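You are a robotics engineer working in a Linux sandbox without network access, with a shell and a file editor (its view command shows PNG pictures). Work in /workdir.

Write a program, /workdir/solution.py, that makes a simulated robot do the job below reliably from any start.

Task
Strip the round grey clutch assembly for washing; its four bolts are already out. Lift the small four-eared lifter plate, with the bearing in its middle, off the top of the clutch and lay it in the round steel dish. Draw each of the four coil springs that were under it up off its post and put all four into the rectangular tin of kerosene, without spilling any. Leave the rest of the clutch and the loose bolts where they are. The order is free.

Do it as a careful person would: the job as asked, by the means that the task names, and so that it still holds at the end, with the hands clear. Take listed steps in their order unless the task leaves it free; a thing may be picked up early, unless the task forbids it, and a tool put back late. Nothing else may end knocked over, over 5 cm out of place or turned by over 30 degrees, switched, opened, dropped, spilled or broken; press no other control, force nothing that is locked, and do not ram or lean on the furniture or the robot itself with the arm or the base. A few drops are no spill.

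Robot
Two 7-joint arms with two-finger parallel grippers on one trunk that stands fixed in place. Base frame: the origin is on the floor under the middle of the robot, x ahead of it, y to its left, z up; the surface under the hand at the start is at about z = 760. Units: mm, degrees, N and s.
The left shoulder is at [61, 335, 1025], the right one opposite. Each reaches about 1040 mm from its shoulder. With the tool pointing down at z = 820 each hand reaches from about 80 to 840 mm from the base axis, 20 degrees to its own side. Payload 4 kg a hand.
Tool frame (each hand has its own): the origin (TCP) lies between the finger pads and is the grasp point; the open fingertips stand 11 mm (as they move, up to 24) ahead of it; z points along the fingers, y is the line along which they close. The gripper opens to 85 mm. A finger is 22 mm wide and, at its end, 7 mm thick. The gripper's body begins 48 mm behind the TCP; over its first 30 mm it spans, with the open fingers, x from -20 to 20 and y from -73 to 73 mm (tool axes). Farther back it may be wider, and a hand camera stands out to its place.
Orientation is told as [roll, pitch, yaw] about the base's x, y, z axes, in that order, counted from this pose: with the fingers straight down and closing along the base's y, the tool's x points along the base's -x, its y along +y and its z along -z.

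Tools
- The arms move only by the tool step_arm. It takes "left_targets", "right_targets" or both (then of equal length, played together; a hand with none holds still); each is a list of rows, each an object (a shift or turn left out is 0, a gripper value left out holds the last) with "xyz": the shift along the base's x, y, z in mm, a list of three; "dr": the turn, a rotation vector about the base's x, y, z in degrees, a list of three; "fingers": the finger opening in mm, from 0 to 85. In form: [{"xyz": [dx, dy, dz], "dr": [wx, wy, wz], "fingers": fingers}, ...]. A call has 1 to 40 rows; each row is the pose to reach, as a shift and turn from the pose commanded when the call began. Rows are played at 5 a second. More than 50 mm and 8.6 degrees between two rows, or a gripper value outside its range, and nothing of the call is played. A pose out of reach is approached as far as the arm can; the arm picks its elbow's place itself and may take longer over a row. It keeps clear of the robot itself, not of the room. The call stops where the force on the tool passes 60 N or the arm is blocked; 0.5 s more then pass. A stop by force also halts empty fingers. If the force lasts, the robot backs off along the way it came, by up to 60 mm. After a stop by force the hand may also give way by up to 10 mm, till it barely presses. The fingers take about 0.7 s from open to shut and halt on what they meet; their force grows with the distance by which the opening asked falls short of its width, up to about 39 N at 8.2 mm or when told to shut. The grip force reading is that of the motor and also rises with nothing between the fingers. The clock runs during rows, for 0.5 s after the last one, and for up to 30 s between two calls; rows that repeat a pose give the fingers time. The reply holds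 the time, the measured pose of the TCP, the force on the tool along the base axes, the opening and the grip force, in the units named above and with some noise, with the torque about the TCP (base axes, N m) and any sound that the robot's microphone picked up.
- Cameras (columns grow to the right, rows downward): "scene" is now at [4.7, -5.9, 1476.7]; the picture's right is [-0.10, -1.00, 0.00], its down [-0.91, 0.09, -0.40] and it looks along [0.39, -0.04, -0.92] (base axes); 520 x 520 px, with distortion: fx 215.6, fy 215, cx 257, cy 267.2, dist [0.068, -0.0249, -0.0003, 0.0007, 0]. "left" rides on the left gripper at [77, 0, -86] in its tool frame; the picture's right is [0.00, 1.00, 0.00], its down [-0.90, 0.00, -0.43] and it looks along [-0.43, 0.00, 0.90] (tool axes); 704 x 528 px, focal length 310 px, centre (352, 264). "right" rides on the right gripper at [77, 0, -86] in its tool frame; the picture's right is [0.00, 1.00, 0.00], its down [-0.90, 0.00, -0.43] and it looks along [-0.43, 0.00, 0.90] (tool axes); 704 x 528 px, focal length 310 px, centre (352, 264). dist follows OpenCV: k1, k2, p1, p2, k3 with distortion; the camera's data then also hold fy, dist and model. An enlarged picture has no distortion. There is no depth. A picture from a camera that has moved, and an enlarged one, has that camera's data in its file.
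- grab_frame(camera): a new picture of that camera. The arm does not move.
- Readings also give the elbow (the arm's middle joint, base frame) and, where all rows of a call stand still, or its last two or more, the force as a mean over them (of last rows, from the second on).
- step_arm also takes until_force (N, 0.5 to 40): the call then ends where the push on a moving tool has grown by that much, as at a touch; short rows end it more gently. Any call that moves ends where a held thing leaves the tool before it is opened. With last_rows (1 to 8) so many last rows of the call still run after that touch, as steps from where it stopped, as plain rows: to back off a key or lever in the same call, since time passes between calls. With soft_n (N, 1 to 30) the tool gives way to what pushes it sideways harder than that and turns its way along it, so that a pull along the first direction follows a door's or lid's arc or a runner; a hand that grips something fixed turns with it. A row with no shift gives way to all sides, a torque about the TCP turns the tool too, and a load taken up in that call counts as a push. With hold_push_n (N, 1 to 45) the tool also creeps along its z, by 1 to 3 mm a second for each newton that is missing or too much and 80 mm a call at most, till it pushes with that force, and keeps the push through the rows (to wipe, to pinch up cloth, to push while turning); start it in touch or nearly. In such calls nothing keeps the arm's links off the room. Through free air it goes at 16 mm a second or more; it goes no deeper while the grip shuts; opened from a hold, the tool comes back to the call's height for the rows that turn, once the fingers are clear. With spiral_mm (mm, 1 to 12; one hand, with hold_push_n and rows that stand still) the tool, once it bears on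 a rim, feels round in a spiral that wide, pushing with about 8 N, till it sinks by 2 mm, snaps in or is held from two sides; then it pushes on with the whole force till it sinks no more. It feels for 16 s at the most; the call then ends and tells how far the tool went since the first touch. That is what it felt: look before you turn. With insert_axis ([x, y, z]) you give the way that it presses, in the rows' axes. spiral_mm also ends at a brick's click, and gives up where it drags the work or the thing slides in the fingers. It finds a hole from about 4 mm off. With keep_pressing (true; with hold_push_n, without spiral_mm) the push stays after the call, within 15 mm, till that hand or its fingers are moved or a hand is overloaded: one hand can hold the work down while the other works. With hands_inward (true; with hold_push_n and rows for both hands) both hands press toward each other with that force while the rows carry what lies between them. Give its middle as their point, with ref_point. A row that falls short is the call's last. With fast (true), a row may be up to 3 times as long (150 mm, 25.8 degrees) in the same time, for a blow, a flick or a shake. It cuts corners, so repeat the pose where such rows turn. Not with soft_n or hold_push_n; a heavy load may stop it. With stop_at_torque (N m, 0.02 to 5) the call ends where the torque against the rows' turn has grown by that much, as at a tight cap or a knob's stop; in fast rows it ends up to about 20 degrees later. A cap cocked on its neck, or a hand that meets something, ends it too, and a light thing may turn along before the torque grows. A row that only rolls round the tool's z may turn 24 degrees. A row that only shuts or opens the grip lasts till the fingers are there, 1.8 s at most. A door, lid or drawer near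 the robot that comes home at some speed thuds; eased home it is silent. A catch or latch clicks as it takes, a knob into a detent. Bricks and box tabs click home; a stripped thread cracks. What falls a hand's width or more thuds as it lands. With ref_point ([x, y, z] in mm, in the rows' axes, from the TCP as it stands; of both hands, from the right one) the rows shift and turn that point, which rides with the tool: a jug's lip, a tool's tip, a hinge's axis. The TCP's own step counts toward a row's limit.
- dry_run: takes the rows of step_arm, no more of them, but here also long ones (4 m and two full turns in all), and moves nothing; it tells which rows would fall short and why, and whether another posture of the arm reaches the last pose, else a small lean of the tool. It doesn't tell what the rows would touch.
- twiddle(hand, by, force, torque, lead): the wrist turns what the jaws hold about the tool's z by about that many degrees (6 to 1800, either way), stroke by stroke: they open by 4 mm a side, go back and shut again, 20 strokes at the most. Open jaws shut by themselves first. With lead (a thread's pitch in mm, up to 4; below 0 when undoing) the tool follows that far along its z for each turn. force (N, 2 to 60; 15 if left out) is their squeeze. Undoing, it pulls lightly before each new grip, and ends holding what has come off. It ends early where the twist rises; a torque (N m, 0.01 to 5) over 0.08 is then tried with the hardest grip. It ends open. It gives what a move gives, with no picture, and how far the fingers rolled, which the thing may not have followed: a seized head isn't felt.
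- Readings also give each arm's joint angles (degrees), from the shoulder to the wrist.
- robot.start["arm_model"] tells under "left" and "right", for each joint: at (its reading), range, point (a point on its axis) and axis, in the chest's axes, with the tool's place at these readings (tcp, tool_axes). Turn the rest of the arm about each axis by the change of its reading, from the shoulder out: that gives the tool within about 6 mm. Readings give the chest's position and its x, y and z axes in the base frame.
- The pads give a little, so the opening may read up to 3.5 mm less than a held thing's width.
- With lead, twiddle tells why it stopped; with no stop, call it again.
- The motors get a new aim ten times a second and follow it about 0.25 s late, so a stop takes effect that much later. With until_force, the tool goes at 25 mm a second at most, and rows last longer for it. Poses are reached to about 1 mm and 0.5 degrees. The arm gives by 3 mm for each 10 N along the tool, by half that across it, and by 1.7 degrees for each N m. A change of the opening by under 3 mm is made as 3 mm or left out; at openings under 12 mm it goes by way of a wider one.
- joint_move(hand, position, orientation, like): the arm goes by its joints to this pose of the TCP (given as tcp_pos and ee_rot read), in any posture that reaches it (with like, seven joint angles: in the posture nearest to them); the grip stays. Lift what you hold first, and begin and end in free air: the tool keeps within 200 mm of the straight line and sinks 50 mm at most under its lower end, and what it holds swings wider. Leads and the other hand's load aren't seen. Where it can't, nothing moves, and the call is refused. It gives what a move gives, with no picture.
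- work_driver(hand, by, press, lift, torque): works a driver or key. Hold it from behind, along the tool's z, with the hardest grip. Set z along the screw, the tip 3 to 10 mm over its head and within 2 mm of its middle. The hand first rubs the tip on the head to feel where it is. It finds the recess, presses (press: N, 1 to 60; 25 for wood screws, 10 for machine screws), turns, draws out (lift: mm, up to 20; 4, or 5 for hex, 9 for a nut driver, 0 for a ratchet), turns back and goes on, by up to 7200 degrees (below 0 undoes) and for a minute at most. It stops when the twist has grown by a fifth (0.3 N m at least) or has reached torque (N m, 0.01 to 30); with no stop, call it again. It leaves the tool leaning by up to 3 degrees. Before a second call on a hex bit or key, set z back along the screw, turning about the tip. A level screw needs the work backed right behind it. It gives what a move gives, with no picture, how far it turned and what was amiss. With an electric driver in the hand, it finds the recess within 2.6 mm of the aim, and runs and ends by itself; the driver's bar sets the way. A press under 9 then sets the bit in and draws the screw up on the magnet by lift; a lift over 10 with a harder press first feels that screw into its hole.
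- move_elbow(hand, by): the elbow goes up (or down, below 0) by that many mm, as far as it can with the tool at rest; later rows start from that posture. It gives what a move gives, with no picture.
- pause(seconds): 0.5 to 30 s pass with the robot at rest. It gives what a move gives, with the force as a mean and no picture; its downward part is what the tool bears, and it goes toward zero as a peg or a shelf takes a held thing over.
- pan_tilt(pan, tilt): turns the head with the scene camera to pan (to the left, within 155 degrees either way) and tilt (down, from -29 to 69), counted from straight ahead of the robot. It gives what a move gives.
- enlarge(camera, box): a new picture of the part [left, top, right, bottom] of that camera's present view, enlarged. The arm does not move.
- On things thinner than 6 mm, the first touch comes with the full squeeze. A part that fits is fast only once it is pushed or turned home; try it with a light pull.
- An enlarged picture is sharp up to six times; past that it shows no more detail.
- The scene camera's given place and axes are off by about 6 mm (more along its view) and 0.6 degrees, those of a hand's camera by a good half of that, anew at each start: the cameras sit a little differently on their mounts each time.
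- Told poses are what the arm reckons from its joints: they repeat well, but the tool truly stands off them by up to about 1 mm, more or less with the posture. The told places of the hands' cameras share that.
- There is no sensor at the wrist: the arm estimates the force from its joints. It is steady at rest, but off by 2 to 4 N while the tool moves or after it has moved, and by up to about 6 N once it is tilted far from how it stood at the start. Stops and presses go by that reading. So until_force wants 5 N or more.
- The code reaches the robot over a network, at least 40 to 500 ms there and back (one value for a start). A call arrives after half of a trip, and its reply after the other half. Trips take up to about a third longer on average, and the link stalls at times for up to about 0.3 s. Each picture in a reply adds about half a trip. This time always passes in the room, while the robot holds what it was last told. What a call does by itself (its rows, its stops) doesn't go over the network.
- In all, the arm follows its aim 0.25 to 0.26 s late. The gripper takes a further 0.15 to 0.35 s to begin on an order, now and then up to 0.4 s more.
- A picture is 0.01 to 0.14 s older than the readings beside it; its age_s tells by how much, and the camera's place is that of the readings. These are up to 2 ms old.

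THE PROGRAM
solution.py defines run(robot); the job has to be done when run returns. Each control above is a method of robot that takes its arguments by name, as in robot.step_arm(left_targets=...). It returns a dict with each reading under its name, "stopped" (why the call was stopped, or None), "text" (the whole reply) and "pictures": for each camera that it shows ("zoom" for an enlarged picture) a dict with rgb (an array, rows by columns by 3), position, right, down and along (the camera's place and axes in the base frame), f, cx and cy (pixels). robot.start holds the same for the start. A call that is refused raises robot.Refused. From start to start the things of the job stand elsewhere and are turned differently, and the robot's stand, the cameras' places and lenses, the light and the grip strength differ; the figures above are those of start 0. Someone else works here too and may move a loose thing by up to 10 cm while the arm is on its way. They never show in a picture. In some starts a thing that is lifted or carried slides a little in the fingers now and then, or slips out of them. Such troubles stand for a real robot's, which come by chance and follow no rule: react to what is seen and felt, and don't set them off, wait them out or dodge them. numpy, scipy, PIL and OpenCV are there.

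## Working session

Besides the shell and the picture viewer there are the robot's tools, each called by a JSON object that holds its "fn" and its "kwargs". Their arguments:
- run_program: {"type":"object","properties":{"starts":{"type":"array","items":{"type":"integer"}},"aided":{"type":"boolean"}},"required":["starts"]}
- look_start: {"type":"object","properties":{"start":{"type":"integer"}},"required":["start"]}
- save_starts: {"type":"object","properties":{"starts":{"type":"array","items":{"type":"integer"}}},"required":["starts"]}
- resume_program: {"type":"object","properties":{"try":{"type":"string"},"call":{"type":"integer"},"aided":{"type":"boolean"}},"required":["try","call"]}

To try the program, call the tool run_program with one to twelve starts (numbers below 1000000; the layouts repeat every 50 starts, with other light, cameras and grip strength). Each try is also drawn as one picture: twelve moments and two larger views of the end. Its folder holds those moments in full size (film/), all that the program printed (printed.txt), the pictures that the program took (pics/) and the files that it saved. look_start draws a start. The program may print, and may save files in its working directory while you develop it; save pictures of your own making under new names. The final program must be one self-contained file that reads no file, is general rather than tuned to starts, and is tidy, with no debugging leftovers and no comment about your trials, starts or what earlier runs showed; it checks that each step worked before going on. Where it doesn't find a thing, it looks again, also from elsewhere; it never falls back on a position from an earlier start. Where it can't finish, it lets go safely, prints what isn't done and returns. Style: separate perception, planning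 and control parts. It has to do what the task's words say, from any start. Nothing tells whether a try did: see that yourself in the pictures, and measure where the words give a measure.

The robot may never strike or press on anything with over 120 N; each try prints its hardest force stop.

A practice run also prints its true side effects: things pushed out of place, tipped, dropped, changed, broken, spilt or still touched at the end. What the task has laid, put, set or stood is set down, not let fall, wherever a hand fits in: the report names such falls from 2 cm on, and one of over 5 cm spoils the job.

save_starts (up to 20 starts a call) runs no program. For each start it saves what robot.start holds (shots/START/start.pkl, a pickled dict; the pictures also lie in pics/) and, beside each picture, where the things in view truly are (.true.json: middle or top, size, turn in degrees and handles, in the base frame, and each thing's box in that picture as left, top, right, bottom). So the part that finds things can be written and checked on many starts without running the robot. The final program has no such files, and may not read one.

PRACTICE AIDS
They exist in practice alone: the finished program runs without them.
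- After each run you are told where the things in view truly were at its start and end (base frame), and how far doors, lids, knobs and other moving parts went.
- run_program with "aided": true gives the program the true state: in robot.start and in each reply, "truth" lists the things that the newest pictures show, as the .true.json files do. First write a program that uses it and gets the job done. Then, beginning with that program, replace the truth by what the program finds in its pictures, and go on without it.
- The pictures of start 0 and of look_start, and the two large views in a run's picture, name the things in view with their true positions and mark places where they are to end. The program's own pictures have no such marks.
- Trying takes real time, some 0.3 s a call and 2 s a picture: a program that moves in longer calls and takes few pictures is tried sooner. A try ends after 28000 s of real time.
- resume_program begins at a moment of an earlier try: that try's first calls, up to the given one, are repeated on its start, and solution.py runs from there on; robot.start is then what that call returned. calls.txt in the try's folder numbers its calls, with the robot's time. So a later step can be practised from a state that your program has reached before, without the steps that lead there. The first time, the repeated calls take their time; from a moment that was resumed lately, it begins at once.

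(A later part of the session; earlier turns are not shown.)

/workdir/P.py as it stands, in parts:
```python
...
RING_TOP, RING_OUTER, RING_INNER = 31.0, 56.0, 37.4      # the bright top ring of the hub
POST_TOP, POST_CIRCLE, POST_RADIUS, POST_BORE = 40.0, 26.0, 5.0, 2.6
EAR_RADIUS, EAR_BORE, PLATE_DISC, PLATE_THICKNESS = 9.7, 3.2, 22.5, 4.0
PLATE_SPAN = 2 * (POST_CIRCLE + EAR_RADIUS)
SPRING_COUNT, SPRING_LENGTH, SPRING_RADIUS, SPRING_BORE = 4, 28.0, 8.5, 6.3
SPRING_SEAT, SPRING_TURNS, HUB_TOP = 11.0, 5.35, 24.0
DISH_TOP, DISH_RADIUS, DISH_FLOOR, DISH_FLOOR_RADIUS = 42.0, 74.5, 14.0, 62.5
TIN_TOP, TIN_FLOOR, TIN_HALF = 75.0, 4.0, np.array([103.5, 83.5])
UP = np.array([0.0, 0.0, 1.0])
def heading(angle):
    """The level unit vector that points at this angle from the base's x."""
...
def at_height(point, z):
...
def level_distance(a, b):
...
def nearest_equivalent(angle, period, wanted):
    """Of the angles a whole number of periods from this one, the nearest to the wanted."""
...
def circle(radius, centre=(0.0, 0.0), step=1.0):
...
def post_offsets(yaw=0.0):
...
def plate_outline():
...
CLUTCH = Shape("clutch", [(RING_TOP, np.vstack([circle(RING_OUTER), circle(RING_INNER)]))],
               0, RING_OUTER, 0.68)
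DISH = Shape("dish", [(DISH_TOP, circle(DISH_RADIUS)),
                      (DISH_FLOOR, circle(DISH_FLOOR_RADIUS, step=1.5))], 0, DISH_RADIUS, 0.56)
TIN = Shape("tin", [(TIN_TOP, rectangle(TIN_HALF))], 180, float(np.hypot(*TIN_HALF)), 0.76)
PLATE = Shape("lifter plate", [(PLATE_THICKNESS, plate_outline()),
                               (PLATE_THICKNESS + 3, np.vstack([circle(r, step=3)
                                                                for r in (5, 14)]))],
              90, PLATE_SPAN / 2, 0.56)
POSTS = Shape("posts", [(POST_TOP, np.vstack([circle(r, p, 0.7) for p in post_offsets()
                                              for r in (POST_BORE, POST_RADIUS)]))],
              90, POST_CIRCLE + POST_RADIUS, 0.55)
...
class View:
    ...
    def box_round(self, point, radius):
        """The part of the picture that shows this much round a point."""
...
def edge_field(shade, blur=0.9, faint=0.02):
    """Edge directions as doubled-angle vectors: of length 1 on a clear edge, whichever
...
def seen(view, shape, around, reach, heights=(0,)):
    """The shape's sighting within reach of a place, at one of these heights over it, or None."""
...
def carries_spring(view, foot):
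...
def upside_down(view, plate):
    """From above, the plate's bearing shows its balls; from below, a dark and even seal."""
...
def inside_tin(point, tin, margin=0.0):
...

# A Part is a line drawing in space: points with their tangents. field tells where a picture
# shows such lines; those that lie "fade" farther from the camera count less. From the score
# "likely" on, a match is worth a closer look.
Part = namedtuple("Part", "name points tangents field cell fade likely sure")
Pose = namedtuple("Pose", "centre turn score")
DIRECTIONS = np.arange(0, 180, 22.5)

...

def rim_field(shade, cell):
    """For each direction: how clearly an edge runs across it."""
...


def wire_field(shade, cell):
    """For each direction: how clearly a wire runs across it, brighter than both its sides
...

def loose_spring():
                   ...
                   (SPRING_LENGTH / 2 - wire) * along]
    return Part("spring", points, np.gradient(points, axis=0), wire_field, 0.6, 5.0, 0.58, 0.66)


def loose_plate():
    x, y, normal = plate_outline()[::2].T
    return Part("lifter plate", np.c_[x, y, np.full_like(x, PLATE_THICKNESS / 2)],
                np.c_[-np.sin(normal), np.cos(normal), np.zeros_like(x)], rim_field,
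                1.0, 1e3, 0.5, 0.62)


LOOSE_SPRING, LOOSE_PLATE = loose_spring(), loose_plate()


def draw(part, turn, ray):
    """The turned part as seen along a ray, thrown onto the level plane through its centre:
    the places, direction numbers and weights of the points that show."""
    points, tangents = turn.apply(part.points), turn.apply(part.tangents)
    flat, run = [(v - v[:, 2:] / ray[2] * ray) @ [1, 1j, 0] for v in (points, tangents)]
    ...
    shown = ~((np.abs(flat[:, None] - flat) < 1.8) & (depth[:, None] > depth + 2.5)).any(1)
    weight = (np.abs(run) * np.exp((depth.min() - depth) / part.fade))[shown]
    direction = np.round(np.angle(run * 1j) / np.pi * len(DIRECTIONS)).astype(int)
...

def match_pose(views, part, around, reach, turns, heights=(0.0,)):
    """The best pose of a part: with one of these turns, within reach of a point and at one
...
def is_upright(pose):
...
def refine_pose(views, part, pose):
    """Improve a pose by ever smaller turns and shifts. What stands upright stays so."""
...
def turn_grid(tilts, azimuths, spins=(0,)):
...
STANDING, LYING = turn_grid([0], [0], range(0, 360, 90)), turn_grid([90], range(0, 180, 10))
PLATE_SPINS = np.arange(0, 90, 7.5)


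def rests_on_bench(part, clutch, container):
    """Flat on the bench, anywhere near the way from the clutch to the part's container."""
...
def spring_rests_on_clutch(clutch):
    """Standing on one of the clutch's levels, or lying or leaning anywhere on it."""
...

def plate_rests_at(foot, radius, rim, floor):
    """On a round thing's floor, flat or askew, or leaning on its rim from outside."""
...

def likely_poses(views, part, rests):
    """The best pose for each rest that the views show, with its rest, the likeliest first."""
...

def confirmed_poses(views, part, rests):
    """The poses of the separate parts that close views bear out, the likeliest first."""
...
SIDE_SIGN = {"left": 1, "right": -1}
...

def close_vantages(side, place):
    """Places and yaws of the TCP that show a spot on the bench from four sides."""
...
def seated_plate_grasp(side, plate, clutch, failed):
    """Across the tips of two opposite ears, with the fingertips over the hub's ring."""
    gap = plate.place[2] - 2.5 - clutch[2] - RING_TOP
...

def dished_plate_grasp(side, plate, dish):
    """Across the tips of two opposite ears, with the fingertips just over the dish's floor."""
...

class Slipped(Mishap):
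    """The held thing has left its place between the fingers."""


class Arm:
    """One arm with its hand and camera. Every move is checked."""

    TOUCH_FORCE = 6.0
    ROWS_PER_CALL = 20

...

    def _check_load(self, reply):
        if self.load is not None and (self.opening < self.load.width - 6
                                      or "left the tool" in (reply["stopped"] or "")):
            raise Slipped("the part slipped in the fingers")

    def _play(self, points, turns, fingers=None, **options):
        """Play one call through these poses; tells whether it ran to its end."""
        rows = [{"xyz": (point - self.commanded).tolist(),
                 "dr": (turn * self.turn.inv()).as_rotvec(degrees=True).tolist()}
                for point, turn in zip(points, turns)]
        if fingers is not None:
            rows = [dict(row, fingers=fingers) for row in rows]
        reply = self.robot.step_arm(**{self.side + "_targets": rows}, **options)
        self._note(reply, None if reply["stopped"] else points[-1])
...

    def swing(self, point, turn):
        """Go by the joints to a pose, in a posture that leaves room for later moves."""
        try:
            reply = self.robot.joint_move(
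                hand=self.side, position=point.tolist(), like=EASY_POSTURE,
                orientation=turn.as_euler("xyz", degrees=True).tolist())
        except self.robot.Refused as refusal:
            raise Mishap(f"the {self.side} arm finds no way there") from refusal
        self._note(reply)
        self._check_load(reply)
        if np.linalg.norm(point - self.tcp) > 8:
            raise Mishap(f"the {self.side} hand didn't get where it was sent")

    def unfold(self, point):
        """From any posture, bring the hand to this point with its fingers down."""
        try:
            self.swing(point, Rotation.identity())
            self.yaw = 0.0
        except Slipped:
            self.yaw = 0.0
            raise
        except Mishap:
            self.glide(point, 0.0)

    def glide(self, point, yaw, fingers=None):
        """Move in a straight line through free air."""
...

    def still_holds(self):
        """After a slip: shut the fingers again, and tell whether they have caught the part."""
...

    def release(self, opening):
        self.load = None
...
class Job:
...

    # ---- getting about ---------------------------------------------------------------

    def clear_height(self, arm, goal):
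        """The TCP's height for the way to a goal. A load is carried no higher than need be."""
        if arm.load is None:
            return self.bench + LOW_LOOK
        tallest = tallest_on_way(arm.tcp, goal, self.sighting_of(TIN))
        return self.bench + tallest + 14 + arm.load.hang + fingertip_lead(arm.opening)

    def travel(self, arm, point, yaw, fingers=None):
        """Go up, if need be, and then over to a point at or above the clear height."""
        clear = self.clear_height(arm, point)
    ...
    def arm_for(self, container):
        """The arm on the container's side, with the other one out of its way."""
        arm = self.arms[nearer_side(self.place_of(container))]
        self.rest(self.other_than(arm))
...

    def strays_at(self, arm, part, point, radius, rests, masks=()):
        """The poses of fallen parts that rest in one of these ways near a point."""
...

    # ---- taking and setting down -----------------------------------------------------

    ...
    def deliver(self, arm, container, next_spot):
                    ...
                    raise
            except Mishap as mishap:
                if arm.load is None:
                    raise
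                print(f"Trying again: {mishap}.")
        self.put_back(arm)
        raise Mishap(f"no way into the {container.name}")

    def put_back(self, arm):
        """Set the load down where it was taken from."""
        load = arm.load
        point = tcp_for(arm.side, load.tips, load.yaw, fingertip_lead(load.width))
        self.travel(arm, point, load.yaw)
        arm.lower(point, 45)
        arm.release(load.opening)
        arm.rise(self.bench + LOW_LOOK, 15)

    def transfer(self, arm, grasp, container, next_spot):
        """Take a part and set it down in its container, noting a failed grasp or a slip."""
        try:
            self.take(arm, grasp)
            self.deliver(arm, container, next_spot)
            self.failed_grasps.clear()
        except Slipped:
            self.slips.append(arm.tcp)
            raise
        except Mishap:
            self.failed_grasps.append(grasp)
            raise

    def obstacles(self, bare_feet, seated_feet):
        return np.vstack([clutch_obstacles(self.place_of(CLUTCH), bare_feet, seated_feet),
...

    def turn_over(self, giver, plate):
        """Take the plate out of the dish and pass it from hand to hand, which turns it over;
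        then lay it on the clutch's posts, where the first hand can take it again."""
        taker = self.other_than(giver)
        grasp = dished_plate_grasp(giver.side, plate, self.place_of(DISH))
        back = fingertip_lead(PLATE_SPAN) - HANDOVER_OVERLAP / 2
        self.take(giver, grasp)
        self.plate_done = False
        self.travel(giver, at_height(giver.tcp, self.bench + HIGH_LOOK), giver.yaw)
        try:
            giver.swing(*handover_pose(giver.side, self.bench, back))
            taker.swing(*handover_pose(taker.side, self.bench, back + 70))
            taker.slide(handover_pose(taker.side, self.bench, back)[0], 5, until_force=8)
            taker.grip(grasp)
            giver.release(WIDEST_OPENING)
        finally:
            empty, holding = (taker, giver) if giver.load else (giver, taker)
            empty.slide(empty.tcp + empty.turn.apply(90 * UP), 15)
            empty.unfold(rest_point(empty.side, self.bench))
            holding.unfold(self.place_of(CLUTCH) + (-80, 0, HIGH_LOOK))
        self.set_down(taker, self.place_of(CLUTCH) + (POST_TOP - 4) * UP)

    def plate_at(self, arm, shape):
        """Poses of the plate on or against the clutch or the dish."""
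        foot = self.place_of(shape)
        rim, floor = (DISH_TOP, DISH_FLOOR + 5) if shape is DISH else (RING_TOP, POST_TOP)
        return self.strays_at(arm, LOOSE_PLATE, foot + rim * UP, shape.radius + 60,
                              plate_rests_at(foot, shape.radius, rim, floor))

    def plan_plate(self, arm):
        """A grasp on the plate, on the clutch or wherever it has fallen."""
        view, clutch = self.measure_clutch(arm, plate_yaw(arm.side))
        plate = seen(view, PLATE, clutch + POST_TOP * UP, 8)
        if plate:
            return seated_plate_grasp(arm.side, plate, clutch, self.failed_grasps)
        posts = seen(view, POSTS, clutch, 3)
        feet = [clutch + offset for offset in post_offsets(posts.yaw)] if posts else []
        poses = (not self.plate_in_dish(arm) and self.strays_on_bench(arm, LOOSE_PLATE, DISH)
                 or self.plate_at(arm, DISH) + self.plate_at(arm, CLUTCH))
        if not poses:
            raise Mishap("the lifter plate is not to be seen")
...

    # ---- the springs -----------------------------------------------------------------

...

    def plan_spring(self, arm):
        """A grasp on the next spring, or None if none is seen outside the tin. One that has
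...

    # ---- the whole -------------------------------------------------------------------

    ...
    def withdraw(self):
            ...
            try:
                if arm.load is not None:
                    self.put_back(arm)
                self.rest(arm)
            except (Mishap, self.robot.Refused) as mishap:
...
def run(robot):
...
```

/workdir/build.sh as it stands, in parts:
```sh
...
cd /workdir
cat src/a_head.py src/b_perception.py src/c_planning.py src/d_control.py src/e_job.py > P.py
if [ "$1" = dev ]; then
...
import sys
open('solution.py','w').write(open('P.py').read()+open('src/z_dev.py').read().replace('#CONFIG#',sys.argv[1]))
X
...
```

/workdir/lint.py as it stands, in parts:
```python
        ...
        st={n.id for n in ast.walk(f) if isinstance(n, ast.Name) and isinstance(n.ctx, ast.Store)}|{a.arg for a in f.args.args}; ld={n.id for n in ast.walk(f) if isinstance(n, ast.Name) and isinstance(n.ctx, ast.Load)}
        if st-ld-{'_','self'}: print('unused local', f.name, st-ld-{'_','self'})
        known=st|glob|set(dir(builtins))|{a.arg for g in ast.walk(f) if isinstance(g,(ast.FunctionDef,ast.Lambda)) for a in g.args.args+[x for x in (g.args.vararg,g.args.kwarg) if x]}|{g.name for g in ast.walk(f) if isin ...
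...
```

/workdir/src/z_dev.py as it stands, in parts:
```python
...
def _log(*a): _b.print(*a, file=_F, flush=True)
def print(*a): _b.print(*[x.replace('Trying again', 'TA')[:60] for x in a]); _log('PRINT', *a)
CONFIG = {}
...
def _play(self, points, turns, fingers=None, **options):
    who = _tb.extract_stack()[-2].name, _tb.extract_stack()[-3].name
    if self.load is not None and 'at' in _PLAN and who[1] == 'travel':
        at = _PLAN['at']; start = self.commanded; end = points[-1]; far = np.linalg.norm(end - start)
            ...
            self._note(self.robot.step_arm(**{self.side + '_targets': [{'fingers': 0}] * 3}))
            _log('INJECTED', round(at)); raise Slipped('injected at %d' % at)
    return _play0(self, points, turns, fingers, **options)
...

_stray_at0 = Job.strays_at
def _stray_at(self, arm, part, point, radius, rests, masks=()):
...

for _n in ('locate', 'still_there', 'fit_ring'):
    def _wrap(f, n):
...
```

```bash
cd /workdir && cp -r src src_bak2 && python3 - <<'E'
def sub(path, *pairs):
    s=open(path).read()
    for a,b in pairs:
        if isinstance(a,tuple):
            i=s.index(a[0]); j=s.index(a[1],i) if a[1] else len(s); s=s[:i]+b+s[j:]
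        else:
            assert s.count(a)==1,(path,a,s.count(a)); s=s.replace(a,b)
    open(path,'w').write(s)
import inspect
open('ed.py','w').write('''def sub(path, *pairs):
    s=open(path).read()
    for a,b in pairs:
        if isinstance(a,tuple):
            i=s.index(a[0]); j=s.index(a[1],i) if a[1] else len(s); s=s[:i]+b+s[j:]
        else:
            assert s.count(a)==1,(path,a,s.count(a)); s=s.replace(a,b)
    open(path,'w').write(s)
''')
sub('src/a_head.py',("PLATE_SPAN = 2 * (POST_CIRCLE + EAR_RADIUS)\n","PLATE_SPAN, BEARING_RADII = 2 * (POST_CIRCLE + EAR_RADIUS), (5.0, 7.2, 11.7, 14.0)\n"))
sub('src/b_perception.py',
(("# A Part is a line drawing","Pose = namedtuple"),'''# A Part is a line drawing in space: points with their tangents. field tells where a picture
# shows such lines. Lines that lie "fade" farther from the camera count less, and those of one
# direction make up no more than the share "cap" of a score. From the score "likely" on, a
# match is worth a closer look.
Part = namedtuple("Part", "name points tangents field cell fade cap likely sure")
'''),
(("def rim_field","def wire_field"),'''def rim_field(shade, _cell):
    """For each direction: how clearly an edge runs across it."""
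    field = edge_field(shade, 0.7, 0.03)
    return np.array([field @ np.float32(heading(2 * direction)[:2]) for direction in DIRECTIONS])


'''),
(('    return Part("spring"',"def draw"),'''    return Part("spring", points, np.gradient(points, axis=0), wire_field,
                cell=0.6, fade=5.0, cap=1.0, likely=0.58, sure=0.66)


def flat_part(name, layers):
    x, y, normal, z = np.vstack([np.c_[curve, np.full(len(curve), z)] for z, curve in layers]).T
    return Part(name, np.c_[x, y, z], np.c_[-np.sin(normal), np.cos(normal), np.zeros_like(x)],
                rim_field, cell=0.9, fade=1e3, cap=0.22, likely=0.5, sure=0.35)


BEARING_LAYER = (PLATE_THICKNESS - 0.3, np.vstack([circle(r, step=3.5) for r in BEARING_RADII]))
BEARING = flat_part("bearing", [BEARING_LAYER])
LOOSE_PLATE = flat_part("lifter plate", [(PLATE_THICKNESS / 2, plate_outline()[::2]), BEARING_LAYER])
LOOSE_SPRING = loose_spring()


'''),
(("    weight = (np.abs(run)","def match_pose"),'''    direction = np.round(np.angle(run[shown] * 1j) / np.pi * len(DIRECTIONS)).astype(int)
    direction %= len(DIRECTIONS)
    weight = (np.abs(run) * np.exp((depth.min() - depth) / part.fade))[shown]
    weight /= np.maximum(weight.sum(), np.bincount(direction, weight)[direction] / part.cap)
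    return flat[shown], direction, np.float32(weight)


'''),
("PLATE_SPINS = np.arange(0, 90, 7.5)\n",""),
(("def plate_rests_at","def likely_poses"),''),
(("def confirmed_poses",None),'''def fallen_springs(views, rests):
    """The poses of the separate springs that close views bear out, the likeliest first."""
    refined = [refine_pose(views, LOOSE_SPRING, guess)
               for guess, _ in likely_poses(views, LOOSE_SPRING, rests)[:8]]
    poses = []
    for pose in sorted(refined, key=lambda pose: -pose.score - 0.06 * is_upright(pose)):
        if pose.score >= LOOSE_SPRING.sure and all(
                np.linalg.norm(pose.centre - other.centre) > 15 for other in poses):
            poses.append(pose)
    return poses


def fallen_plate(views, site):
    """The plate's pose near a site on the bench, however it lies or leans, or None. Its
    bearing is sought first, as that looks the same at every spin."""
    tilted = [turn for tilt, step in ((0, 360), (20, 60), (38, 36), (55, 24))
              for turn in turn_grid([tilt], range(0, 360, step))]
    spins = np.arange(0, 90, 7.5)
    nearby = turn_grid([0], [0], spins) + turn_grid([12], range(0, 360, 90), spins)
    guesses = []
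    for shift in itertools.product((-30, 0, 30), (-30, 0, 30), [26]):
        hub = match_pose(views, BEARING, site + shift, 16, tilted, np.arange(-24, 26, 4.0))
        guesses.append(match_pose(views, LOOSE_PLATE, hub.centre, 3,
                                  [hub.turn * turn for turn in nearby], [-4, -2, 0, 2]))
    guesses.sort(key=lambda guess: -guess.score)
    pose = max((refine_pose(views, LOOSE_PLATE, guess) for guess in guesses[:3]),
               key=lambda pose: pose.score)
    return pose if pose.score >= LOOSE_PLATE.sure else None
'''))
sub('src/c_planning.py',
("def close_vantages",'''def plate_sites(slip, clutch, dish):
    """Places to look at closely for a plate that lies or leans on the clutch or the dish,
    the nearest to where it slipped first."""
    steps = range(-8, 9)
    grid = [at_height(slip, clutch[2]) + (85 * i, 85 * j, 0) for i in steps for j in steps]
    return sorted((site for site in grid if level_distance(site, clutch) < RING_OUTER + 65
                   or level_distance(site, dish) < DISH_RADIUS + 65),
                  key=lambda site: level_distance(site, slip))


def close_vantages'''),
(('    """Across the tips of two opposite ears, with the fingertips over the hub',"def dished_plate_grasp"),'''    """Across the tips of two opposite ears, and as deep as the hub's ring lets the fingers go."""
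    gap = 1.2
    first = nearest_equivalent(plate.yaw, 90, plate_yaw(side))
    grasps = [Grasp(at_height(plate.place, clutch[2] + RING_TOP + gap), yaw, WIDEST_OPENING,
                    PLATE_SPAN, gap, 0.0, PLATE_SPAN / 2)
              for yaw in (first, first + 90 * SIDE_SIGN[side])]
    return min(grasps, key=lambda grasp: failures_like(grasp, failed))


'''))
sub('src/d_control.py',
(("class Slipped","class Arm"),'''class Slipped(Mishap):
    """The held part has fallen out of the fingers, on the way to this place."""

    def __init__(self, place):
        super().__init__("the part slipped out of the fingers")
        self.place = place


'''),
(("    def _check_load","    def _play"),'''    def _check_load(self, reply):
        """If the load has left its place, shut the fingers again: they may still catch it."""
        if self.load is None or (self.opening > self.load.width - 6
                                 and "left the tool" not in (reply["stopped"] or "")):
            return
        self.set_fingers(0)
        if self.opening < 3:
            self.load = None
            raise Slipped(self.tcp)
        self.load = self.load._replace(width=self.opening)
        raise Mishap("the part slid in the fingers")

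'''),
(("    def still_holds","    def release"),''),
(("    def swing","    def glide"),'''    def swing(self, point, turn):
        """Go by the joints to a pose, in a posture that leaves room for later moves."""
        try:
            reply = self.robot.joint_move(
                hand=self.side, position=point.tolist(), like=EASY_POSTURE,
                orientation=turn.as_euler("xyz", degrees=True).tolist())
        except self.robot.Refused as refusal:
            raise Mishap(f"the {self.side} arm finds no way there") from refusal
        self._note(reply)
        self.yaw = nearest_equivalent(self.turn.as_euler("xyz", degrees=True)[2], 360, 0)
        self._check_load(reply)
        if np.linalg.norm(point - self.tcp) > 8:
            raise Mishap(f"the {self.side} hand didn't get where it was sent")

    def unfold(self, point):
        """From any posture, bring the hand to this point with its fingers down."""
        try:
            self.swing(point, Rotation.identity())
        except Slipped:
            raise
        except Mishap:
            self.glide(point, 0.0)

'''))
sub('src/e_job.py',
(("    def clear_height","    def travel"),'''    def clear_height(self, arm, goal):
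        """The TCP's height for the way to a goal. A load is carried no higher than need be."""
        if arm.load is None:
            return self.bench + LOW_LOOK
        sag = tip_sag(tool_turn(arm.side, goal, arm.yaw), arm.opening)
        return self.bench + tallest_on_way(arm.tcp, goal, self.sighting_of(TIN)) + 11 \\
            + sag + arm.load.hang + fingertip_lead(arm.opening)

'''),
(("    def strays_at","    # ---- taking and setting down"),'''    def hints_on_bench(self, arm, part, container):
        """Look over the bench round where parts were lost. Yields likely poses with their rests."""
        clutch, tin = self.place_of(CLUTCH), self.sighting_of(TIN)
        rests = rests_on_bench(part, clutch, self.place_of(container))
        ruled_out = [(clutch, RING_OUTER + 3), (self.place_of(DISH), DISH_RADIUS - 10)]
        for place, yaw in stray_vantages(arm.side, self.slips, clutch, self.place_of(container)):
            self.travel(arm, vantage(place, yaw, HIGH_LOOK), yaw, WIDEST_OPENING)
            hints = [(guess, rest) for box in BENCH_BOXES
                     for guess, rest in likely_poses([arm.look(box)], part, rests)
                     if not inside_tin(guess.centre, tin)
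                     and all(level_distance(guess.centre, spot) > span for spot, span in ruled_out)]
            if hints:
                guess, rest = max(hints, key=lambda hint: hint[0].score)
                ruled_out.append((guess.centre, 15))
                yield guess, rest

'''),
('''            except Slipped:
                if not arm.still_holds():
                    raise
            except Mishap as mishap:
                if arm.load is None:''','''            except Mishap as mishap:
                if arm.load is None:'''),
('''        self.put_back(arm)
        raise Mishap(f"no way into''','''        raise Mishap(f"no way into'''),
(("    def put_back","    def obstacles"),'''    def put_back(self, arm):
        """If the hand holds something, set that down at the place of its grasp."""
        load = arm.load
        if load is not None:
            point = tcp_for(arm.side, load.tips, load.yaw, fingertip_lead(load.width))
            self.travel(arm, point, load.yaw)
            arm.lower(point, 45)
            arm.release(load.opening)
            arm.rise(self.bench + LOW_LOOK, 15)

    def transfer(self, arm, grasp, container, next_spot):
        """Take a part and set it down in its container, noting a grasp that fails."""
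        try:
            self.take(arm, grasp)
        except Mishap as mishap:
            if not isinstance(mishap, Slipped):
                self.failed_grasps.append(grasp)
            raise
        self.failed_grasps.clear()
        self.deliver(arm, container, next_spot)

'''),
('''        """The arm on the container's side, with the other one out of its way."""
''','''        """The arm on the container's side, empty, and with the other one out of its way."""
        for arm in self.arms.values():
            self.put_back(arm)
'''),
(("    def turn_over","    # ---- the springs"),'''    def turn_over(self, giver, plate):
        """Take the plate out of the dish and pass it from hand to hand, which turns it over;
        then lay it on the clutch's posts, where the first hand can take it again."""
        taker, clutch = self.other_than(giver), self.place_of(CLUTCH)
        grasp = dished_plate_grasp(giver.side, plate, self.place_of(DISH))
        back = fingertip_lead(PLATE_SPAN) - HANDOVER_OVERLAP / 2
        self.plate_done = False
        self.take(giver, grasp)
        self.travel(giver, at_height(giver.tcp, self.bench + HIGH_LOOK), giver.yaw)
        try:
            giver.swing(*handover_pose(giver.side, self.bench, back))
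            taker.swing(*handover_pose(taker.side, self.bench, back + 70))
            taker.set_fingers(WIDEST_OPENING)
            taker.slide(handover_pose(taker.side, self.bench, back)[0], 5, until_force=8)
            taker.grip(grasp._replace(tips=clutch + (POST_TOP - 4) * UP, yaw=0.0))
            giver.release(WIDEST_OPENING)
        finally:
            empty, holding = (giver, taker) if taker.load else (taker, giver)
            empty.slide(empty.tcp + empty.turn.apply(90 * UP), 15)
            empty.unfold(rest_point(empty.side, self.bench))
            holding.unfold(clutch + (-80, 0, HIGH_LOOK))
        self.put_back(taker)

    def find_fallen_plate(self, arm):
        """Look in the dish, over the bench, and round the clutch and the dish."""
        dished = self.plate_in_dish(arm)
        clutch = self.place_of(CLUTCH)
        for site in itertools.chain(
                [dished.place] if dished else [],
                (guess.centre for guess, _ in self.hints_on_bench(arm, LOOSE_PLATE, DISH)),
                plate_sites(self.slips[-1] if self.slips else clutch, clutch, self.place_of(DISH))):
            for _ in range(3):
                views = self.close_views(arm, at_height(site, self.bench + 25), 85)
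                pose = fallen_plate(views, at_height(site, self.bench))
                if pose is None:
                    break
                if level_distance(pose.centre, site) < 25:
                    return pose
                site = pose.centre
        raise Mishap("the lifter plate is not to be seen")

    def plan_plate(self, arm):
        """A grasp on the plate, on the clutch or wherever it has fallen."""
        view, clutch = self.measure_clutch(arm, plate_yaw(arm.side))
        plate = seen(view, PLATE, clutch + POST_TOP * UP, 8)
        if plate and level_distance(plate.place, clutch) < 4:
            return seated_plate_grasp(arm.side, plate, clutch, self.failed_grasps)
        posts = seen(view, POSTS, clutch, 3)
        feet = [clutch + offset for offset in post_offsets(posts.yaw)] if posts else []
        pose = self.find_fallen_plate(arm)
        self.plate_done = level_distance(pose.centre, self.place_of(DISH)) < DISH_RADIUS - 25
        floor = self.bench + (DISH_FLOOR if self.plate_done else 0)
        grasp = stray_grasp(arm.side, LOOSE_PLATE, [pose], self.obstacles([], feet), floor,
                            self.failed_grasps)
        if grasp is None:
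            raise Mishap("there is no room for the fingers round the lifter plate")
        return grasp

    def stow_plate(self):
        """Lay the plate in the dish, right way up. One that has fallen in is laid down anew."""
        for tries_left in range(2 * self.TRIES, 0, -1):
            try:
                arm = self.arm_for(DISH)
                self.search(arm, DISH)
                grasp = self.plan_plate(arm)
                self.plate_done = False
                self.transfer(arm, grasp, DISH, lambda dish: dish.place + DISH_FLOOR * UP)
                plate = self.plate_in_dish(arm)
                if plate is None:
                    raise Mishap("the lifter plate isn't seen in the dish")
                view = arm.look(arm.look().box_round(plate.place, PLATE_SPAN))
                if tries_left < 4 or not upside_down(view, plate):
                    return
                self.turn_over(arm, plate)
            except Mishap as mishap:
                self.note(mishap)

'''),
(("    def plan_spring","    # ---- the whole"),'''    def springs_on_clutch(self, arm, seated):
        """The poses of springs that have fallen on the clutch, beside those on their posts."""
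        clutch = self.place_of(CLUTCH)
        masks = [(foot + height * UP, 10) for foot in seated for height in (RING_TOP, POST_TOP - 2)]
        views = self.close_views(arm, clutch + RING_TOP * UP, RING_OUTER + 20, masks)
        return fallen_springs(views, spring_rests_on_clutch(clutch))

    def springs_on_bench(self, arm):
        for guess, rest in self.hints_on_bench(arm, LOOSE_SPRING, TIN):
            poses = fallen_springs(self.close_views(arm, guess.centre, 55),
                                   [rest._replace(around=guess.centre, reach=14)])
            if poses:
                return poses
        return []

    def plan_spring(self, arm):
        """A grasp on the next spring, or None if none is seen outside the tin. One that has
        fallen on the clutch comes first, as it may be in the way; one on the bench last."""
        view, clutch = self.measure_clutch(arm, spring_yaw(arm.side, self.place_of(CLUTCH)))
        posts = seen(view, POSTS, clutch, 3)
        if posts is None or seen(view, PLATE, clutch + POST_TOP * UP, 20):
            raise Mishap("the posts aren't seen uncovered")
        feet = sorted((clutch + offset for offset in post_offsets(posts.yaw)),
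                      key=lambda foot: level_distance(foot, self.place_of(TIN)))
        seated = [foot for foot in feet if carries_spring(view, foot)]
        strays = []
        if len(seated) + self.springs_done < SPRING_COUNT:
            strays = self.springs_on_clutch(arm, seated)
            if not strays and not seated:
                strays = self.springs_on_bench(arm)
        if not strays and not seated:
            return None
        grasps = [stray_grasp(arm.side, LOOSE_SPRING, strays, self.obstacles(feet, seated),
                              self.bench, self.failed_grasps),
                  seated_spring_grasp(arm.side, seated, body_points(LOOSE_SPRING, strays),
                                      self.failed_grasps)]
        grasp = cheapest([(failures_like(g, self.failed_grasps), g) for g in grasps if g])
        if grasp is None:
            raise Mishap("there is no room for the fingers round a spring")
        return grasp

    def stow_springs(self):
        """Put the springs into the tin. One that slips over the tin has fallen into it if the
        hand was already on its way down, or else if it is found nowhere outside."""
        self.slips.clear()
        self.search(self.arm_for(TIN), TIN)
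        for _ in range(SPRING_COUNT + 3 * self.TRIES):
            try:
                arm = self.arm_for(TIN)
                grasp = self.plan_spring(arm)
                if grasp is None:
                    break
                self.transfer(arm, grasp, TIN, self.next_tin_spot)
                self.springs_done += 1
            except Mishap as mishap:
                if isinstance(mishap, Slipped) and mishap.place[2] < self.bench + TIN_TOP + 30 \\
                        and inside_tin(mishap.place, self.sighting_of(TIN)):
                    self.springs_done += 1
                else:
                    self.note(mishap)
        else:
            return
        self.springs_done += sum(inside_tin(slip, self.sighting_of(TIN)) for slip in self.slips)

'''),
("    # ---- getting about ---",'''    def note(self, mishap):
        print(f"Trying again: {mishap}.")
        if isinstance(mishap, Slipped):
            self.slips.append(mishap.place)

    # ---- getting about ---'''),
('''                    raise
                print(f"Trying again: {mishap}.")''','''                    raise
                self.note(mishap)'''),
('''                if arm.load is not None:
                    self.put_back(arm)
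                self.rest(arm)''','''                self.put_back(arm)
                self.rest(arm)'''))
sub('src/z_dev.py',
("_log('INJECTED', round(at)); raise Slipped('injected at %d' % at)","_log('INJECTED', round(at)); _b.print('inj', round(at)); self.load = None; raise Slipped(self.tcp + (end - start) / far * min(50, far - d))"),
("if self.load is not None and 'at' in _PLAN and who[1] == 'travel':","if self.load is not None and 'at' in _PLAN and who[1] == 'travel' and 'deliver' in [x.name for x in _tb.extract_stack()]:"),
(("_stray_at0 = Job.strays_at","for _n in ('locate'"),'''_STRAYS = []; _CV = {}
_cv0 = Job.close_views
def _cv(self, arm, point, radius, masks=()):
    _CV.update(first=len(_LOG), point=point, radius=radius, masks=masks, mount=arm.mount, clutch=self.place_of(CLUTCH), dish=self.place_of(DISH))
    return _cv0(self, arm, point, radius, masks)
Job.close_views = _cv
def _found(name, R):
    n, c = _CV['first'], _CV['clutch']
    _STRAYS.append(dict(_CV, part=name, result=[(r.centre, r.turn.as_matrix(), r.score) for r in R]))
    T = [x for x in _LOG[n][3].get('truth', []) if x['name'] in ('worn clutch spring', 'clutch lifter plate') and name[-5:] in x['name']]
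    T = [x for x in T if level_distance(x['centre'], _CV['point']) < _CV['radius'] and not (abs(x['centre'][2] - 785) < 2 and x['tilt'] < 4)]
    f = lambda v: ','.join('%d' % round(a) for a in v)
    if R or T: _b.print('  at', ' '.join('%s t%d %.2f' % (f(r.centre - c), math.degrees(math.acos(min(1, abs(r.turn.apply(UP)[2])))), r.score) for r in R[:2]), '| true', ' '.join('%s t%d' % (f(x['centre'] - c), x['tilt']) for x in T))
_fs0, _fp0 = fallen_springs, fallen_plate
def fallen_springs(*a):
    R = _fs0(*a); _found('spring', R); return R
def fallen_plate(*a):
    r = _fp0(*a); _found('lifter plate', [r] if r else []); return r

'''),
("def print(*a): _b.print(*[x.replace('Trying again', 'TA')[:60] for x in a])","def print(*a): _b.print(*[x.replace('Trying again', 'TA').replace('the part slipped out of the fingers', 'slip')[:48] for x in a])"))
E
./build.sh dev "CONFIG.update(plate=1, plate_at=(40,70), only='plate', tries=3)"; sed -n '/def unfold/,/def glide/p' P.py | head -3
```

```text
unused local rim_field {'_cell'}
long line 381 101
1515 solution.py
    def unfold(self, point):
        """From any posture, bring the hand to this point with its fingers down."""
        try:
```

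```bash
cd /workdir && python3 - <<'E'
from ed import sub
sub('src/b_perception.py',('''LOOSE_PLATE = flat_part("lifter plate", [(PLATE_THICKNESS / 2, plate_outline()[::2]), BEARING_LAYER])''','''LOOSE_PLATE = flat_part("plate", [(PLATE_THICKNESS / 2, plate_outline()[::2]), BEARING_LAYER])'''))
sub('src/e_job.py',('''    def find_fallen_plate(self, arm):
        """Look in the dish, over the bench, and round the clutch and the dish."""
        dished = self.plate_in_dish(arm)
''','''    def find_fallen_plate(self, arm, sighting):
        """Look where it was sighted, if it was, over the bench, and round clutch and dish."""
'''),("[dished.place] if dished else []","[sighting.place] if sighting else []"),
("pose = self.find_fallen_plate(arm)","pose = self.find_fallen_plate(arm, plate or self.plate_in_dish(arm))"))
sub('lint.py',("if st-ld-{'_','self'}: print","if st-ld-{'_','self','_cell'}: print"))
E
./build.sh dev "CONFIG.update(plate=1, plate_at=(40,66), only='plate', tries=3)"
```

```text
1514 solution.py
```

{"fn": "run_program", "kwargs": {"starts": [158,159,160,162,163,164], "aided": true}}

```text
start 158: the program ran to its end; ended at 208 s after 132 calls; force stops 0; side effects: none; picture: runs/017_start158/film.png
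truly, at the start (base frame, mm): clutch lifter plate middle [600.0, 49.0, 804.0], turned -90.0 degrees; parts dish top [491.0, -210.0, 774.0], turned 59.0 degrees; worn clutch spring middle [618.0, 31.0, 785.0], turned -90.0 degrees; kerosene wash tin middle [478.0, 317.0, 797.0], turned -130.0 degrees; worn clutch spring middle [618.0, 68.0, 785.0], turned -90.0 degrees; worn clutch spring middle [582.0, 68.0, 785.0], turned -90.0 degrees; worn clutch spring middle [582.0, 31.0, 785.0], turned -90.0 degrees; steel parts dish middle [491.0, -210.0, 781.0], turned 59.0 degrees; lifter bearing ring middle [600.0, 50.0, 804.0], turned to 0.0 degrees (shut 0.0, open 360.0); ribbed clutch hub middle [600.0, 50.0, 778.0], turned -90.0 degrees; clutch pressure plate middle [600.0, 50.0, 780.0], turned -90.0 degrees; clutch bolt middle [740.0, -69.0, 771.0], turned -90.0 degrees
truly, at the end (base frame, mm): clutch lifter plate middle [491.0, -210.0, 778.0], turned -87.0 degrees; parts dish top [491.0, -210.0, 774.0], turned 59.0 degrees; worn clutch spring middle [618.0, 31.0, 785.0], turned -90.0 degrees; kerosene wash tin middle [478.0, 317.0, 797.0], turned -130.0 degrees; worn clutch spring middle [618.0, 68.0, 785.0], turned -90.0 degrees; worn clutch spring middle [582.0, 68.0, 785.0], turned -90.0 degrees; worn clutch spring middle [583.0, 33.0, 785.0], turned -91.0 degrees; lifter bearing ring middle [491.0, -209.0, 778.0], turned to -0.0 degrees (shut 0.0, open 360.0); steel parts dish middle [491.0, -210.0, 781.0], turned 59.0 degrees
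truly, parts that move: lifter bearing ring turns from 0 (shut) to 360 (open) degrees: 0 at the start, 0 to 0 on the way, -0 at the end; main bearing ring turns from 0 (shut) to 360 (open) degrees: 0 at the start, 0 to 0 on the way, 0 at the end; connecting rod turns from 0 (shut) to 360 (open) degrees: 0 at the start, 0 to 0 on the way, 0 at the end
inj 57
TA: slip.
  at  | true -13,-35,40 t13
  at -58,-224,14 t62 0.35 | true 
  at -13,-31,41 t12 0.56 | true -13,-35,40 t13
  at -13,-31,41 t11 0.56 | true -13,-35,40 t13
plate True
clock 208.0 calls 132

start 159: the program ran to its end; ended at 134 s after 96 calls; force stops 0; side effects: none; picture: runs/017_start159/film.png
truly, at the start (base frame, mm): clutch lifter plate middle [600.0, -51.0, 804.0], turned -90.0 degrees; parts dish top [433.0, -307.0, 774.0], turned -110.0 degrees; worn clutch spring middle [618.0, -69.0, 785.0], turned -90.0 degrees; kerosene wash tin middle [545.0, 263.0, 797.0], turned 46.0 degrees; worn clutch spring middle [618.0, -32.0, 785.0], turned -90.0 degrees; worn clutch spring middle [582.0, -32.0, 785.0], turned -90.0 degrees; worn clutch spring middle [582.0, -69.0, 785.0], turned -90.0 degrees; steel parts dish middle [433.0, -307.0, 781.0], turned -110.0 degrees; lifter bearing ring middle [600.0, -50.0, 804.0], turned to 0.0 degrees (shut 0.0, open 360.0); ribbed clutch hub middle [600.0, -50.0, 778.0], turned -90.0 degrees; clutch pressure plate middle [600.0, -50.0, 780.0], turned -90.0 degrees; clutch bolt middle [740.0, -169.0, 771.0], turned -90.0 degrees
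truly, at the end (base frame, mm): clutch lifter plate middle [433.0, -310.0, 778.0], turned -119.0 degrees; parts dish top [433.0, -307.0, 774.0], turned -110.0 degrees; worn clutch spring middle [618.0, -68.0, 785.0], turned -90.0 degrees; kerosene wash tin middle [545.0, 263.0, 797.0], turned 46.0 degrees; worn clutch spring middle [619.0, -32.0, 785.0], turned -90.0 degrees; worn clutch spring middle [582.0, -32.0, 785.0], turned -90.0 degrees; worn clutch spring middle [583.0, -67.0, 785.0], turned -91.0 degrees; lifter bearing ring middle [433.0, -309.0, 778.0], turned to 10.8 degrees (shut 0.0, open 360.0); steel parts dish middle [433.0, -307.0, 781.0], turned -110.0 degrees
truly, parts that move: lifter bearing ring turns from 0 (shut) to 360 (open) degrees: 0 at the start, 0 to 10.8 on the way, 10.8 at the end; main bearing ring turns from 0 (shut) to 360 (open) degrees: 0 at the start, 0 to 0 on the way, 0 at the end; connecting rod turns from 0 (shut) to 360 (open) degrees: 0 at the start, 0 to 0 on the way, 0 at the end
inj 62
TA: slip.
  at -35,-65,22 t40 0.56 | true -37,-68,19 t37
  at -35,-64,22 t39 0.52 | true -37,-68,19 t37
plate True
clock 133.5 calls 96

start 160: the program ran to its end; ended at 178 s after 93 calls; force stops 0; side effects: none; picture: runs/017_start160/film.png
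truly, at the start (base frame, mm): clutch lifter plate middle [650.0, 49.0, 804.0], turned -90.0 degrees; parts dish top [730.0, -415.0, 774.0], turned 166.0 degrees; kerosene wash tin middle [643.0, 398.0, 797.0], turned -85.0 degrees; worn clutch spring middle [668.0, 68.0, 785.0], turned -90.0 degrees; worn clutch spring middle [632.0, 68.0, 785.0], turned -90.0 degrees; worn clutch spring middle [632.0, 31.0, 785.0], turned -90.0 degrees; lifter bearing ring middle [650.0, 50.0, 804.0], turned to 0.0 degrees (shut 0.0, open 360.0); ribbed clutch hub middle [650.0, 50.0, 778.0], turned -90.0 degrees; clutch pressure plate middle [650.0, 50.0, 780.0], turned -90.0 degrees
truly, at the end (base frame, mm): clutch lifter plate middle [732.0, -417.0, 778.0], turned -58.0 degrees; parts dish top [730.0, -415.0, 774.0], turned 166.0 degrees; kerosene wash tin middle [643.0, 398.0, 797.0], turned -85.0 degrees; worn clutch spring middle [667.0, 69.0, 785.0], turned -97.0 degrees; worn clutch spring middle [631.0, 69.0, 785.0], turned -90.0 degrees; worn clutch spring middle [631.0, 32.0, 785.0], turned -90.0 degrees; lifter bearing ring middle [731.0, -416.0, 778.0], turned to 0.3 degrees (shut 0.0, open 360.0); steel parts dish middle [730.0, -415.0, 781.0], turned 166.0 degrees
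truly, parts that move: lifter bearing ring turns from 0 (shut) to 360 (open) degrees: 0 at the start, 0 to 0.3 on the way, 0.3 at the end; left carton flap turns from 0 (shut) to 200 (open) degrees: 183.1 at the start, 183.1 to 183.1 on the way, 183.1 at the end; front carton flap turns from 0 (shut) to 200 (open) degrees: 176.1 at the start, 176.1 to 176.1 on the way, 176.1 at the end; main bearing ring turns from 0 (shut) to 360 (open) degrees: 0 at the start, 0 to 0 on the way, 0 at the end; connecting rod turns from 0 (shut) to 360 (open) degrees: 0 at the start, 0 to 0 on the way, 0 at the end
inj 64
TA: slip.
  at 7,-85,6 t4 0.77 | true 7,-84,6 t5
53 rise/slide [657.9, -37.2, 796.1] ['stopped in row 1 (right hand): the held thing left the tool; the comma']
TA: slip.
  at 9,-86,5 t0 0.77 | true 9,-85,5 t4
plate True
clock 178.1 calls 93

start 162: the program ran to its end; ended at 136 s after 96 calls; force stops 0; side effects: none; picture: runs/017_start162/film.png
truly, at the start (base frame, mm): clutch lifter plate middle [650.0, -51.0, 804.0], turned -90.0 degrees; parts dish top [657.0, -490.0, 774.0], turned -142.0 degrees; worn clutch spring middle [668.0, -68.0, 785.0], turned -90.0 degrees; kerosene wash tin middle [625.0, 303.0, 797.0], turned -97.0 degrees; worn clutch spring middle [632.0, -32.0, 785.0], turned -90.0 degrees; worn clutch spring middle [632.0, -68.0, 785.0], turned -90.0 degrees; lifter bearing ring middle [650.0, -50.0, 804.0], turned to 0.0 degrees (shut 0.0, open 360.0); ribbed clutch hub middle [650.0, -50.0, 778.0], turned -90.0 degrees; clutch pressure plate middle [650.0, -50.0, 780.0], turned -90.0 degrees
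truly, at the end (base frame, mm): clutch lifter plate middle [657.0, -492.0, 778.0], turned -87.0 degrees; parts dish top [657.0, -490.0, 774.0], turned -142.0 degrees; worn clutch spring middle [668.0, -68.0, 785.0], turned -90.0 degrees; kerosene wash tin middle [625.0, 303.0, 797.0], turned -97.0 degrees; worn clutch spring middle [668.0, -32.0, 785.0], turned -90.0 degrees; worn clutch spring middle [632.0, -32.0, 785.0], turned -90.0 degrees; worn clutch spring middle [633.0, -67.0, 785.0], turned -91.0 degrees; lifter bearing ring middle [657.0, -491.0, 778.0], turned to 0.0 degrees (shut 0.0, open 360.0); steel parts dish middle [657.0, -490.0, 781.0], turned -142.0 degrees
truly, parts that move: lifter bearing ring turns from 0 (shut) to 360 (open) degrees: 0 at the start, 0 to 0 on the way, 0 at the end; main bearing ring turns from 0 (shut) to 360 (open) degrees: 0 at the start, 0 to 0 on the way, 0 at the end; connecting rod turns from 0 (shut) to 360 (open) degrees: 0 at the start, 0 to 0 on the way, 0 at the end
inj 61
TA: slip.
  at  | true -1,-39,39 t16
  at -1,-34,40 t14 0.62 | true -1,-39,39 t16
plate True
clock 135.6 calls 96

start 163: the program ran to its end; ended at 179 s after 108 calls; force stops 0; side effects: none; picture: runs/017_start163/film.png
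truly, at the start (base frame, mm): clutch lifter plate middle [600.0, 49.0, 804.0], turned -90.0 degrees; parts dish top [777.0, -326.0, 774.0], turned -98.0 degrees; worn clutch spring middle [618.0, 32.0, 785.0], turned -90.0 degrees; kerosene wash tin middle [545.0, 243.0, 797.0], turned -151.0 degrees; worn clutch spring middle [618.0, 68.0, 785.0], turned -90.0 degrees; worn clutch spring middle [582.0, 68.0, 785.0], turned -90.0 degrees; worn clutch spring middle [582.0, 32.0, 785.0], turned -90.0 degrees; lifter bearing ring middle [600.0, 50.0, 804.0], turned to 0.0 degrees (shut 0.0, open 360.0); ribbed clutch hub middle [600.0, 50.0, 778.0], turned -90.0 degrees; clutch pressure plate middle [600.0, 50.0, 780.0], turned -90.0 degrees
truly, at the end (base frame, mm): clutch lifter plate middle [777.0, -326.0, 778.0], turned -109.0 degrees; parts dish top [777.0, -326.0, 774.0], turned -98.0 degrees; kerosene wash tin middle [545.0, 243.0, 797.0], turned -151.0 degrees; worn clutch spring middle [615.0, 67.0, 785.0], turned -92.0 degrees; worn clutch spring middle [579.0, 69.0, 785.0], turned -92.0 degrees; worn clutch spring middle [576.0, 32.0, 785.0], turned -126.0 degrees
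truly, parts that move: lifter bearing ring turns from 0 (shut) to 360 (open) degrees: 0 at the start, 0 to 6.9 on the way, 6.9 at the end; left carton flap turns from 0 (shut) to 200 (open) degrees: 183.1 at the start, 183.1 to 183.1 on the way, 183.1 at the end; main bearing ring turns from 0 (shut) to 360 (open) degrees: 0 at the start, 0 to 0 on the way, 0 at the end; connecting rod turns from 0 (shut) to 360 (open) degrees: 0 at the start, 0 to 0 on the way, 0 at the end
inj 41
TA: slip.
  at  | true 2,-32,40 t11
  at 4,-30,40 t8 0.41 | true 2,-32,40 t11
  at 4,-30,41 t8 0.62 | true 2,-32,40 t11
plate True
clock 178.8 calls 108

start 164: the program ran to its end; ended at 196 s after 120 calls; force stops 0; side effects: none; picture: runs/017_start164/film.png
truly, at the start (base frame, mm): clutch lifter plate middle [600.0, -1.0, 804.0], turned -90.0 degrees; parts dish top [745.0, -370.0, 774.0], turned -158.0 degrees; worn clutch spring middle [618.0, -19.0, 785.0], turned -90.0 degrees; kerosene wash tin middle [639.0, 209.0, 797.0], turned -53.0 degrees; worn clutch spring middle [618.0, 18.0, 785.0], turned -90.0 degrees; worn clutch spring middle [582.0, 18.0, 785.0], turned -90.0 degrees; worn clutch spring middle [582.0, -19.0, 785.0], turned -90.0 degrees; lifter bearing ring middle [600.0, 0.0, 804.0], turned to 0.0 degrees (shut 0.0, open 360.0); ribbed clutch hub middle [600.0, 0.0, 778.0], turned -90.0 degrees; clutch pressure plate middle [600.0, 0.0, 780.0], turned -90.0 degrees
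truly, at the end (base frame, mm): clutch lifter plate middle [750.0, -371.0, 778.0], turned -79.0 degrees; parts dish top [745.0, -370.0, 774.0], turned -158.0 degrees; kerosene wash tin middle [639.0, 209.0, 797.0], turned -53.0 degrees; worn clutch spring middle [618.0, 18.0, 785.0], turned -90.0 degrees; worn clutch spring middle [582.0, 18.0, 785.0], turned -90.0 degrees; worn clutch spring middle [583.0, -17.0, 785.0], turned -92.0 degrees
truly, parts that move: lifter bearing ring turns from 0 (shut) to 360 (open) degrees: 0 at the start, -0.9 to 0 on the way, -0.8 at the end; left carton flap turns from 0 (shut) to 200 (open) degrees: 183.1 at the start, 183.1 to 183.1 on the way, 183.1 at the end; main bearing ring turns from 0 (shut) to 360 (open) degrees: 0 at the start, 0 to 0 on the way, 0 at the end; connecting rod turns from 0 (shut) to 360 (open) degrees: 0 at the start, 0 to 0 on the way, 0 at the end
inj 63
TA: slip.
  at  | true 14,-37,40 t16
  at 14,-34,39 t14 0.55 | true 14,-37,40 t16
  at 14,-34,40 t17 0.54 | true 14,-37,40 t16
plate True
clock 196.1 calls 120
```

```bash
cd /workdir && python3 - <<'E'
from ed import sub
sub('src/b_perception.py',("likely=0.5, sure=0.35)","likely=0.5, sure=0.42)"),
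('''    """The plate's pose near a site on the bench, however it lies or leans, or None. Its
    bearing is sought first, as that looks the same at every spin."""''','''    """The best match of the plate near a site on the bench, however it lies or leans. Its
    bearing is sought first, as that looks the same at every spin."""'''),
('''    pose = max((refine_pose(views, LOOSE_PLATE, guess) for guess in guesses[:3]),
               key=lambda pose: pose.score)
    return pose if pose.score >= LOOSE_PLATE.sure else None
''','''    return max((refine_pose(views, LOOSE_PLATE, guess) for guess in guesses[:3]),
               key=lambda pose: pose.score)
'''))
sub('src/e_job.py',('''                if pose is None:
                    break
                if level_distance(pose.centre, site) < 25:
                    return pose
''','''                if pose.score >= LOOSE_PLATE.sure and level_distance(pose.centre, site) < 25:
                    return pose
                if pose.score < 0.8 * LOOSE_PLATE.sure:
                    break
'''))
sub('src/z_dev.py',("[r] if r else []","[r] if r.score > .33 else []"))
E
./build.sh dev "CONFIG.update(plate=1, plate_at=(1062,1100), only='plate', tries=3)"
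```

```text
1513 solution.py
```

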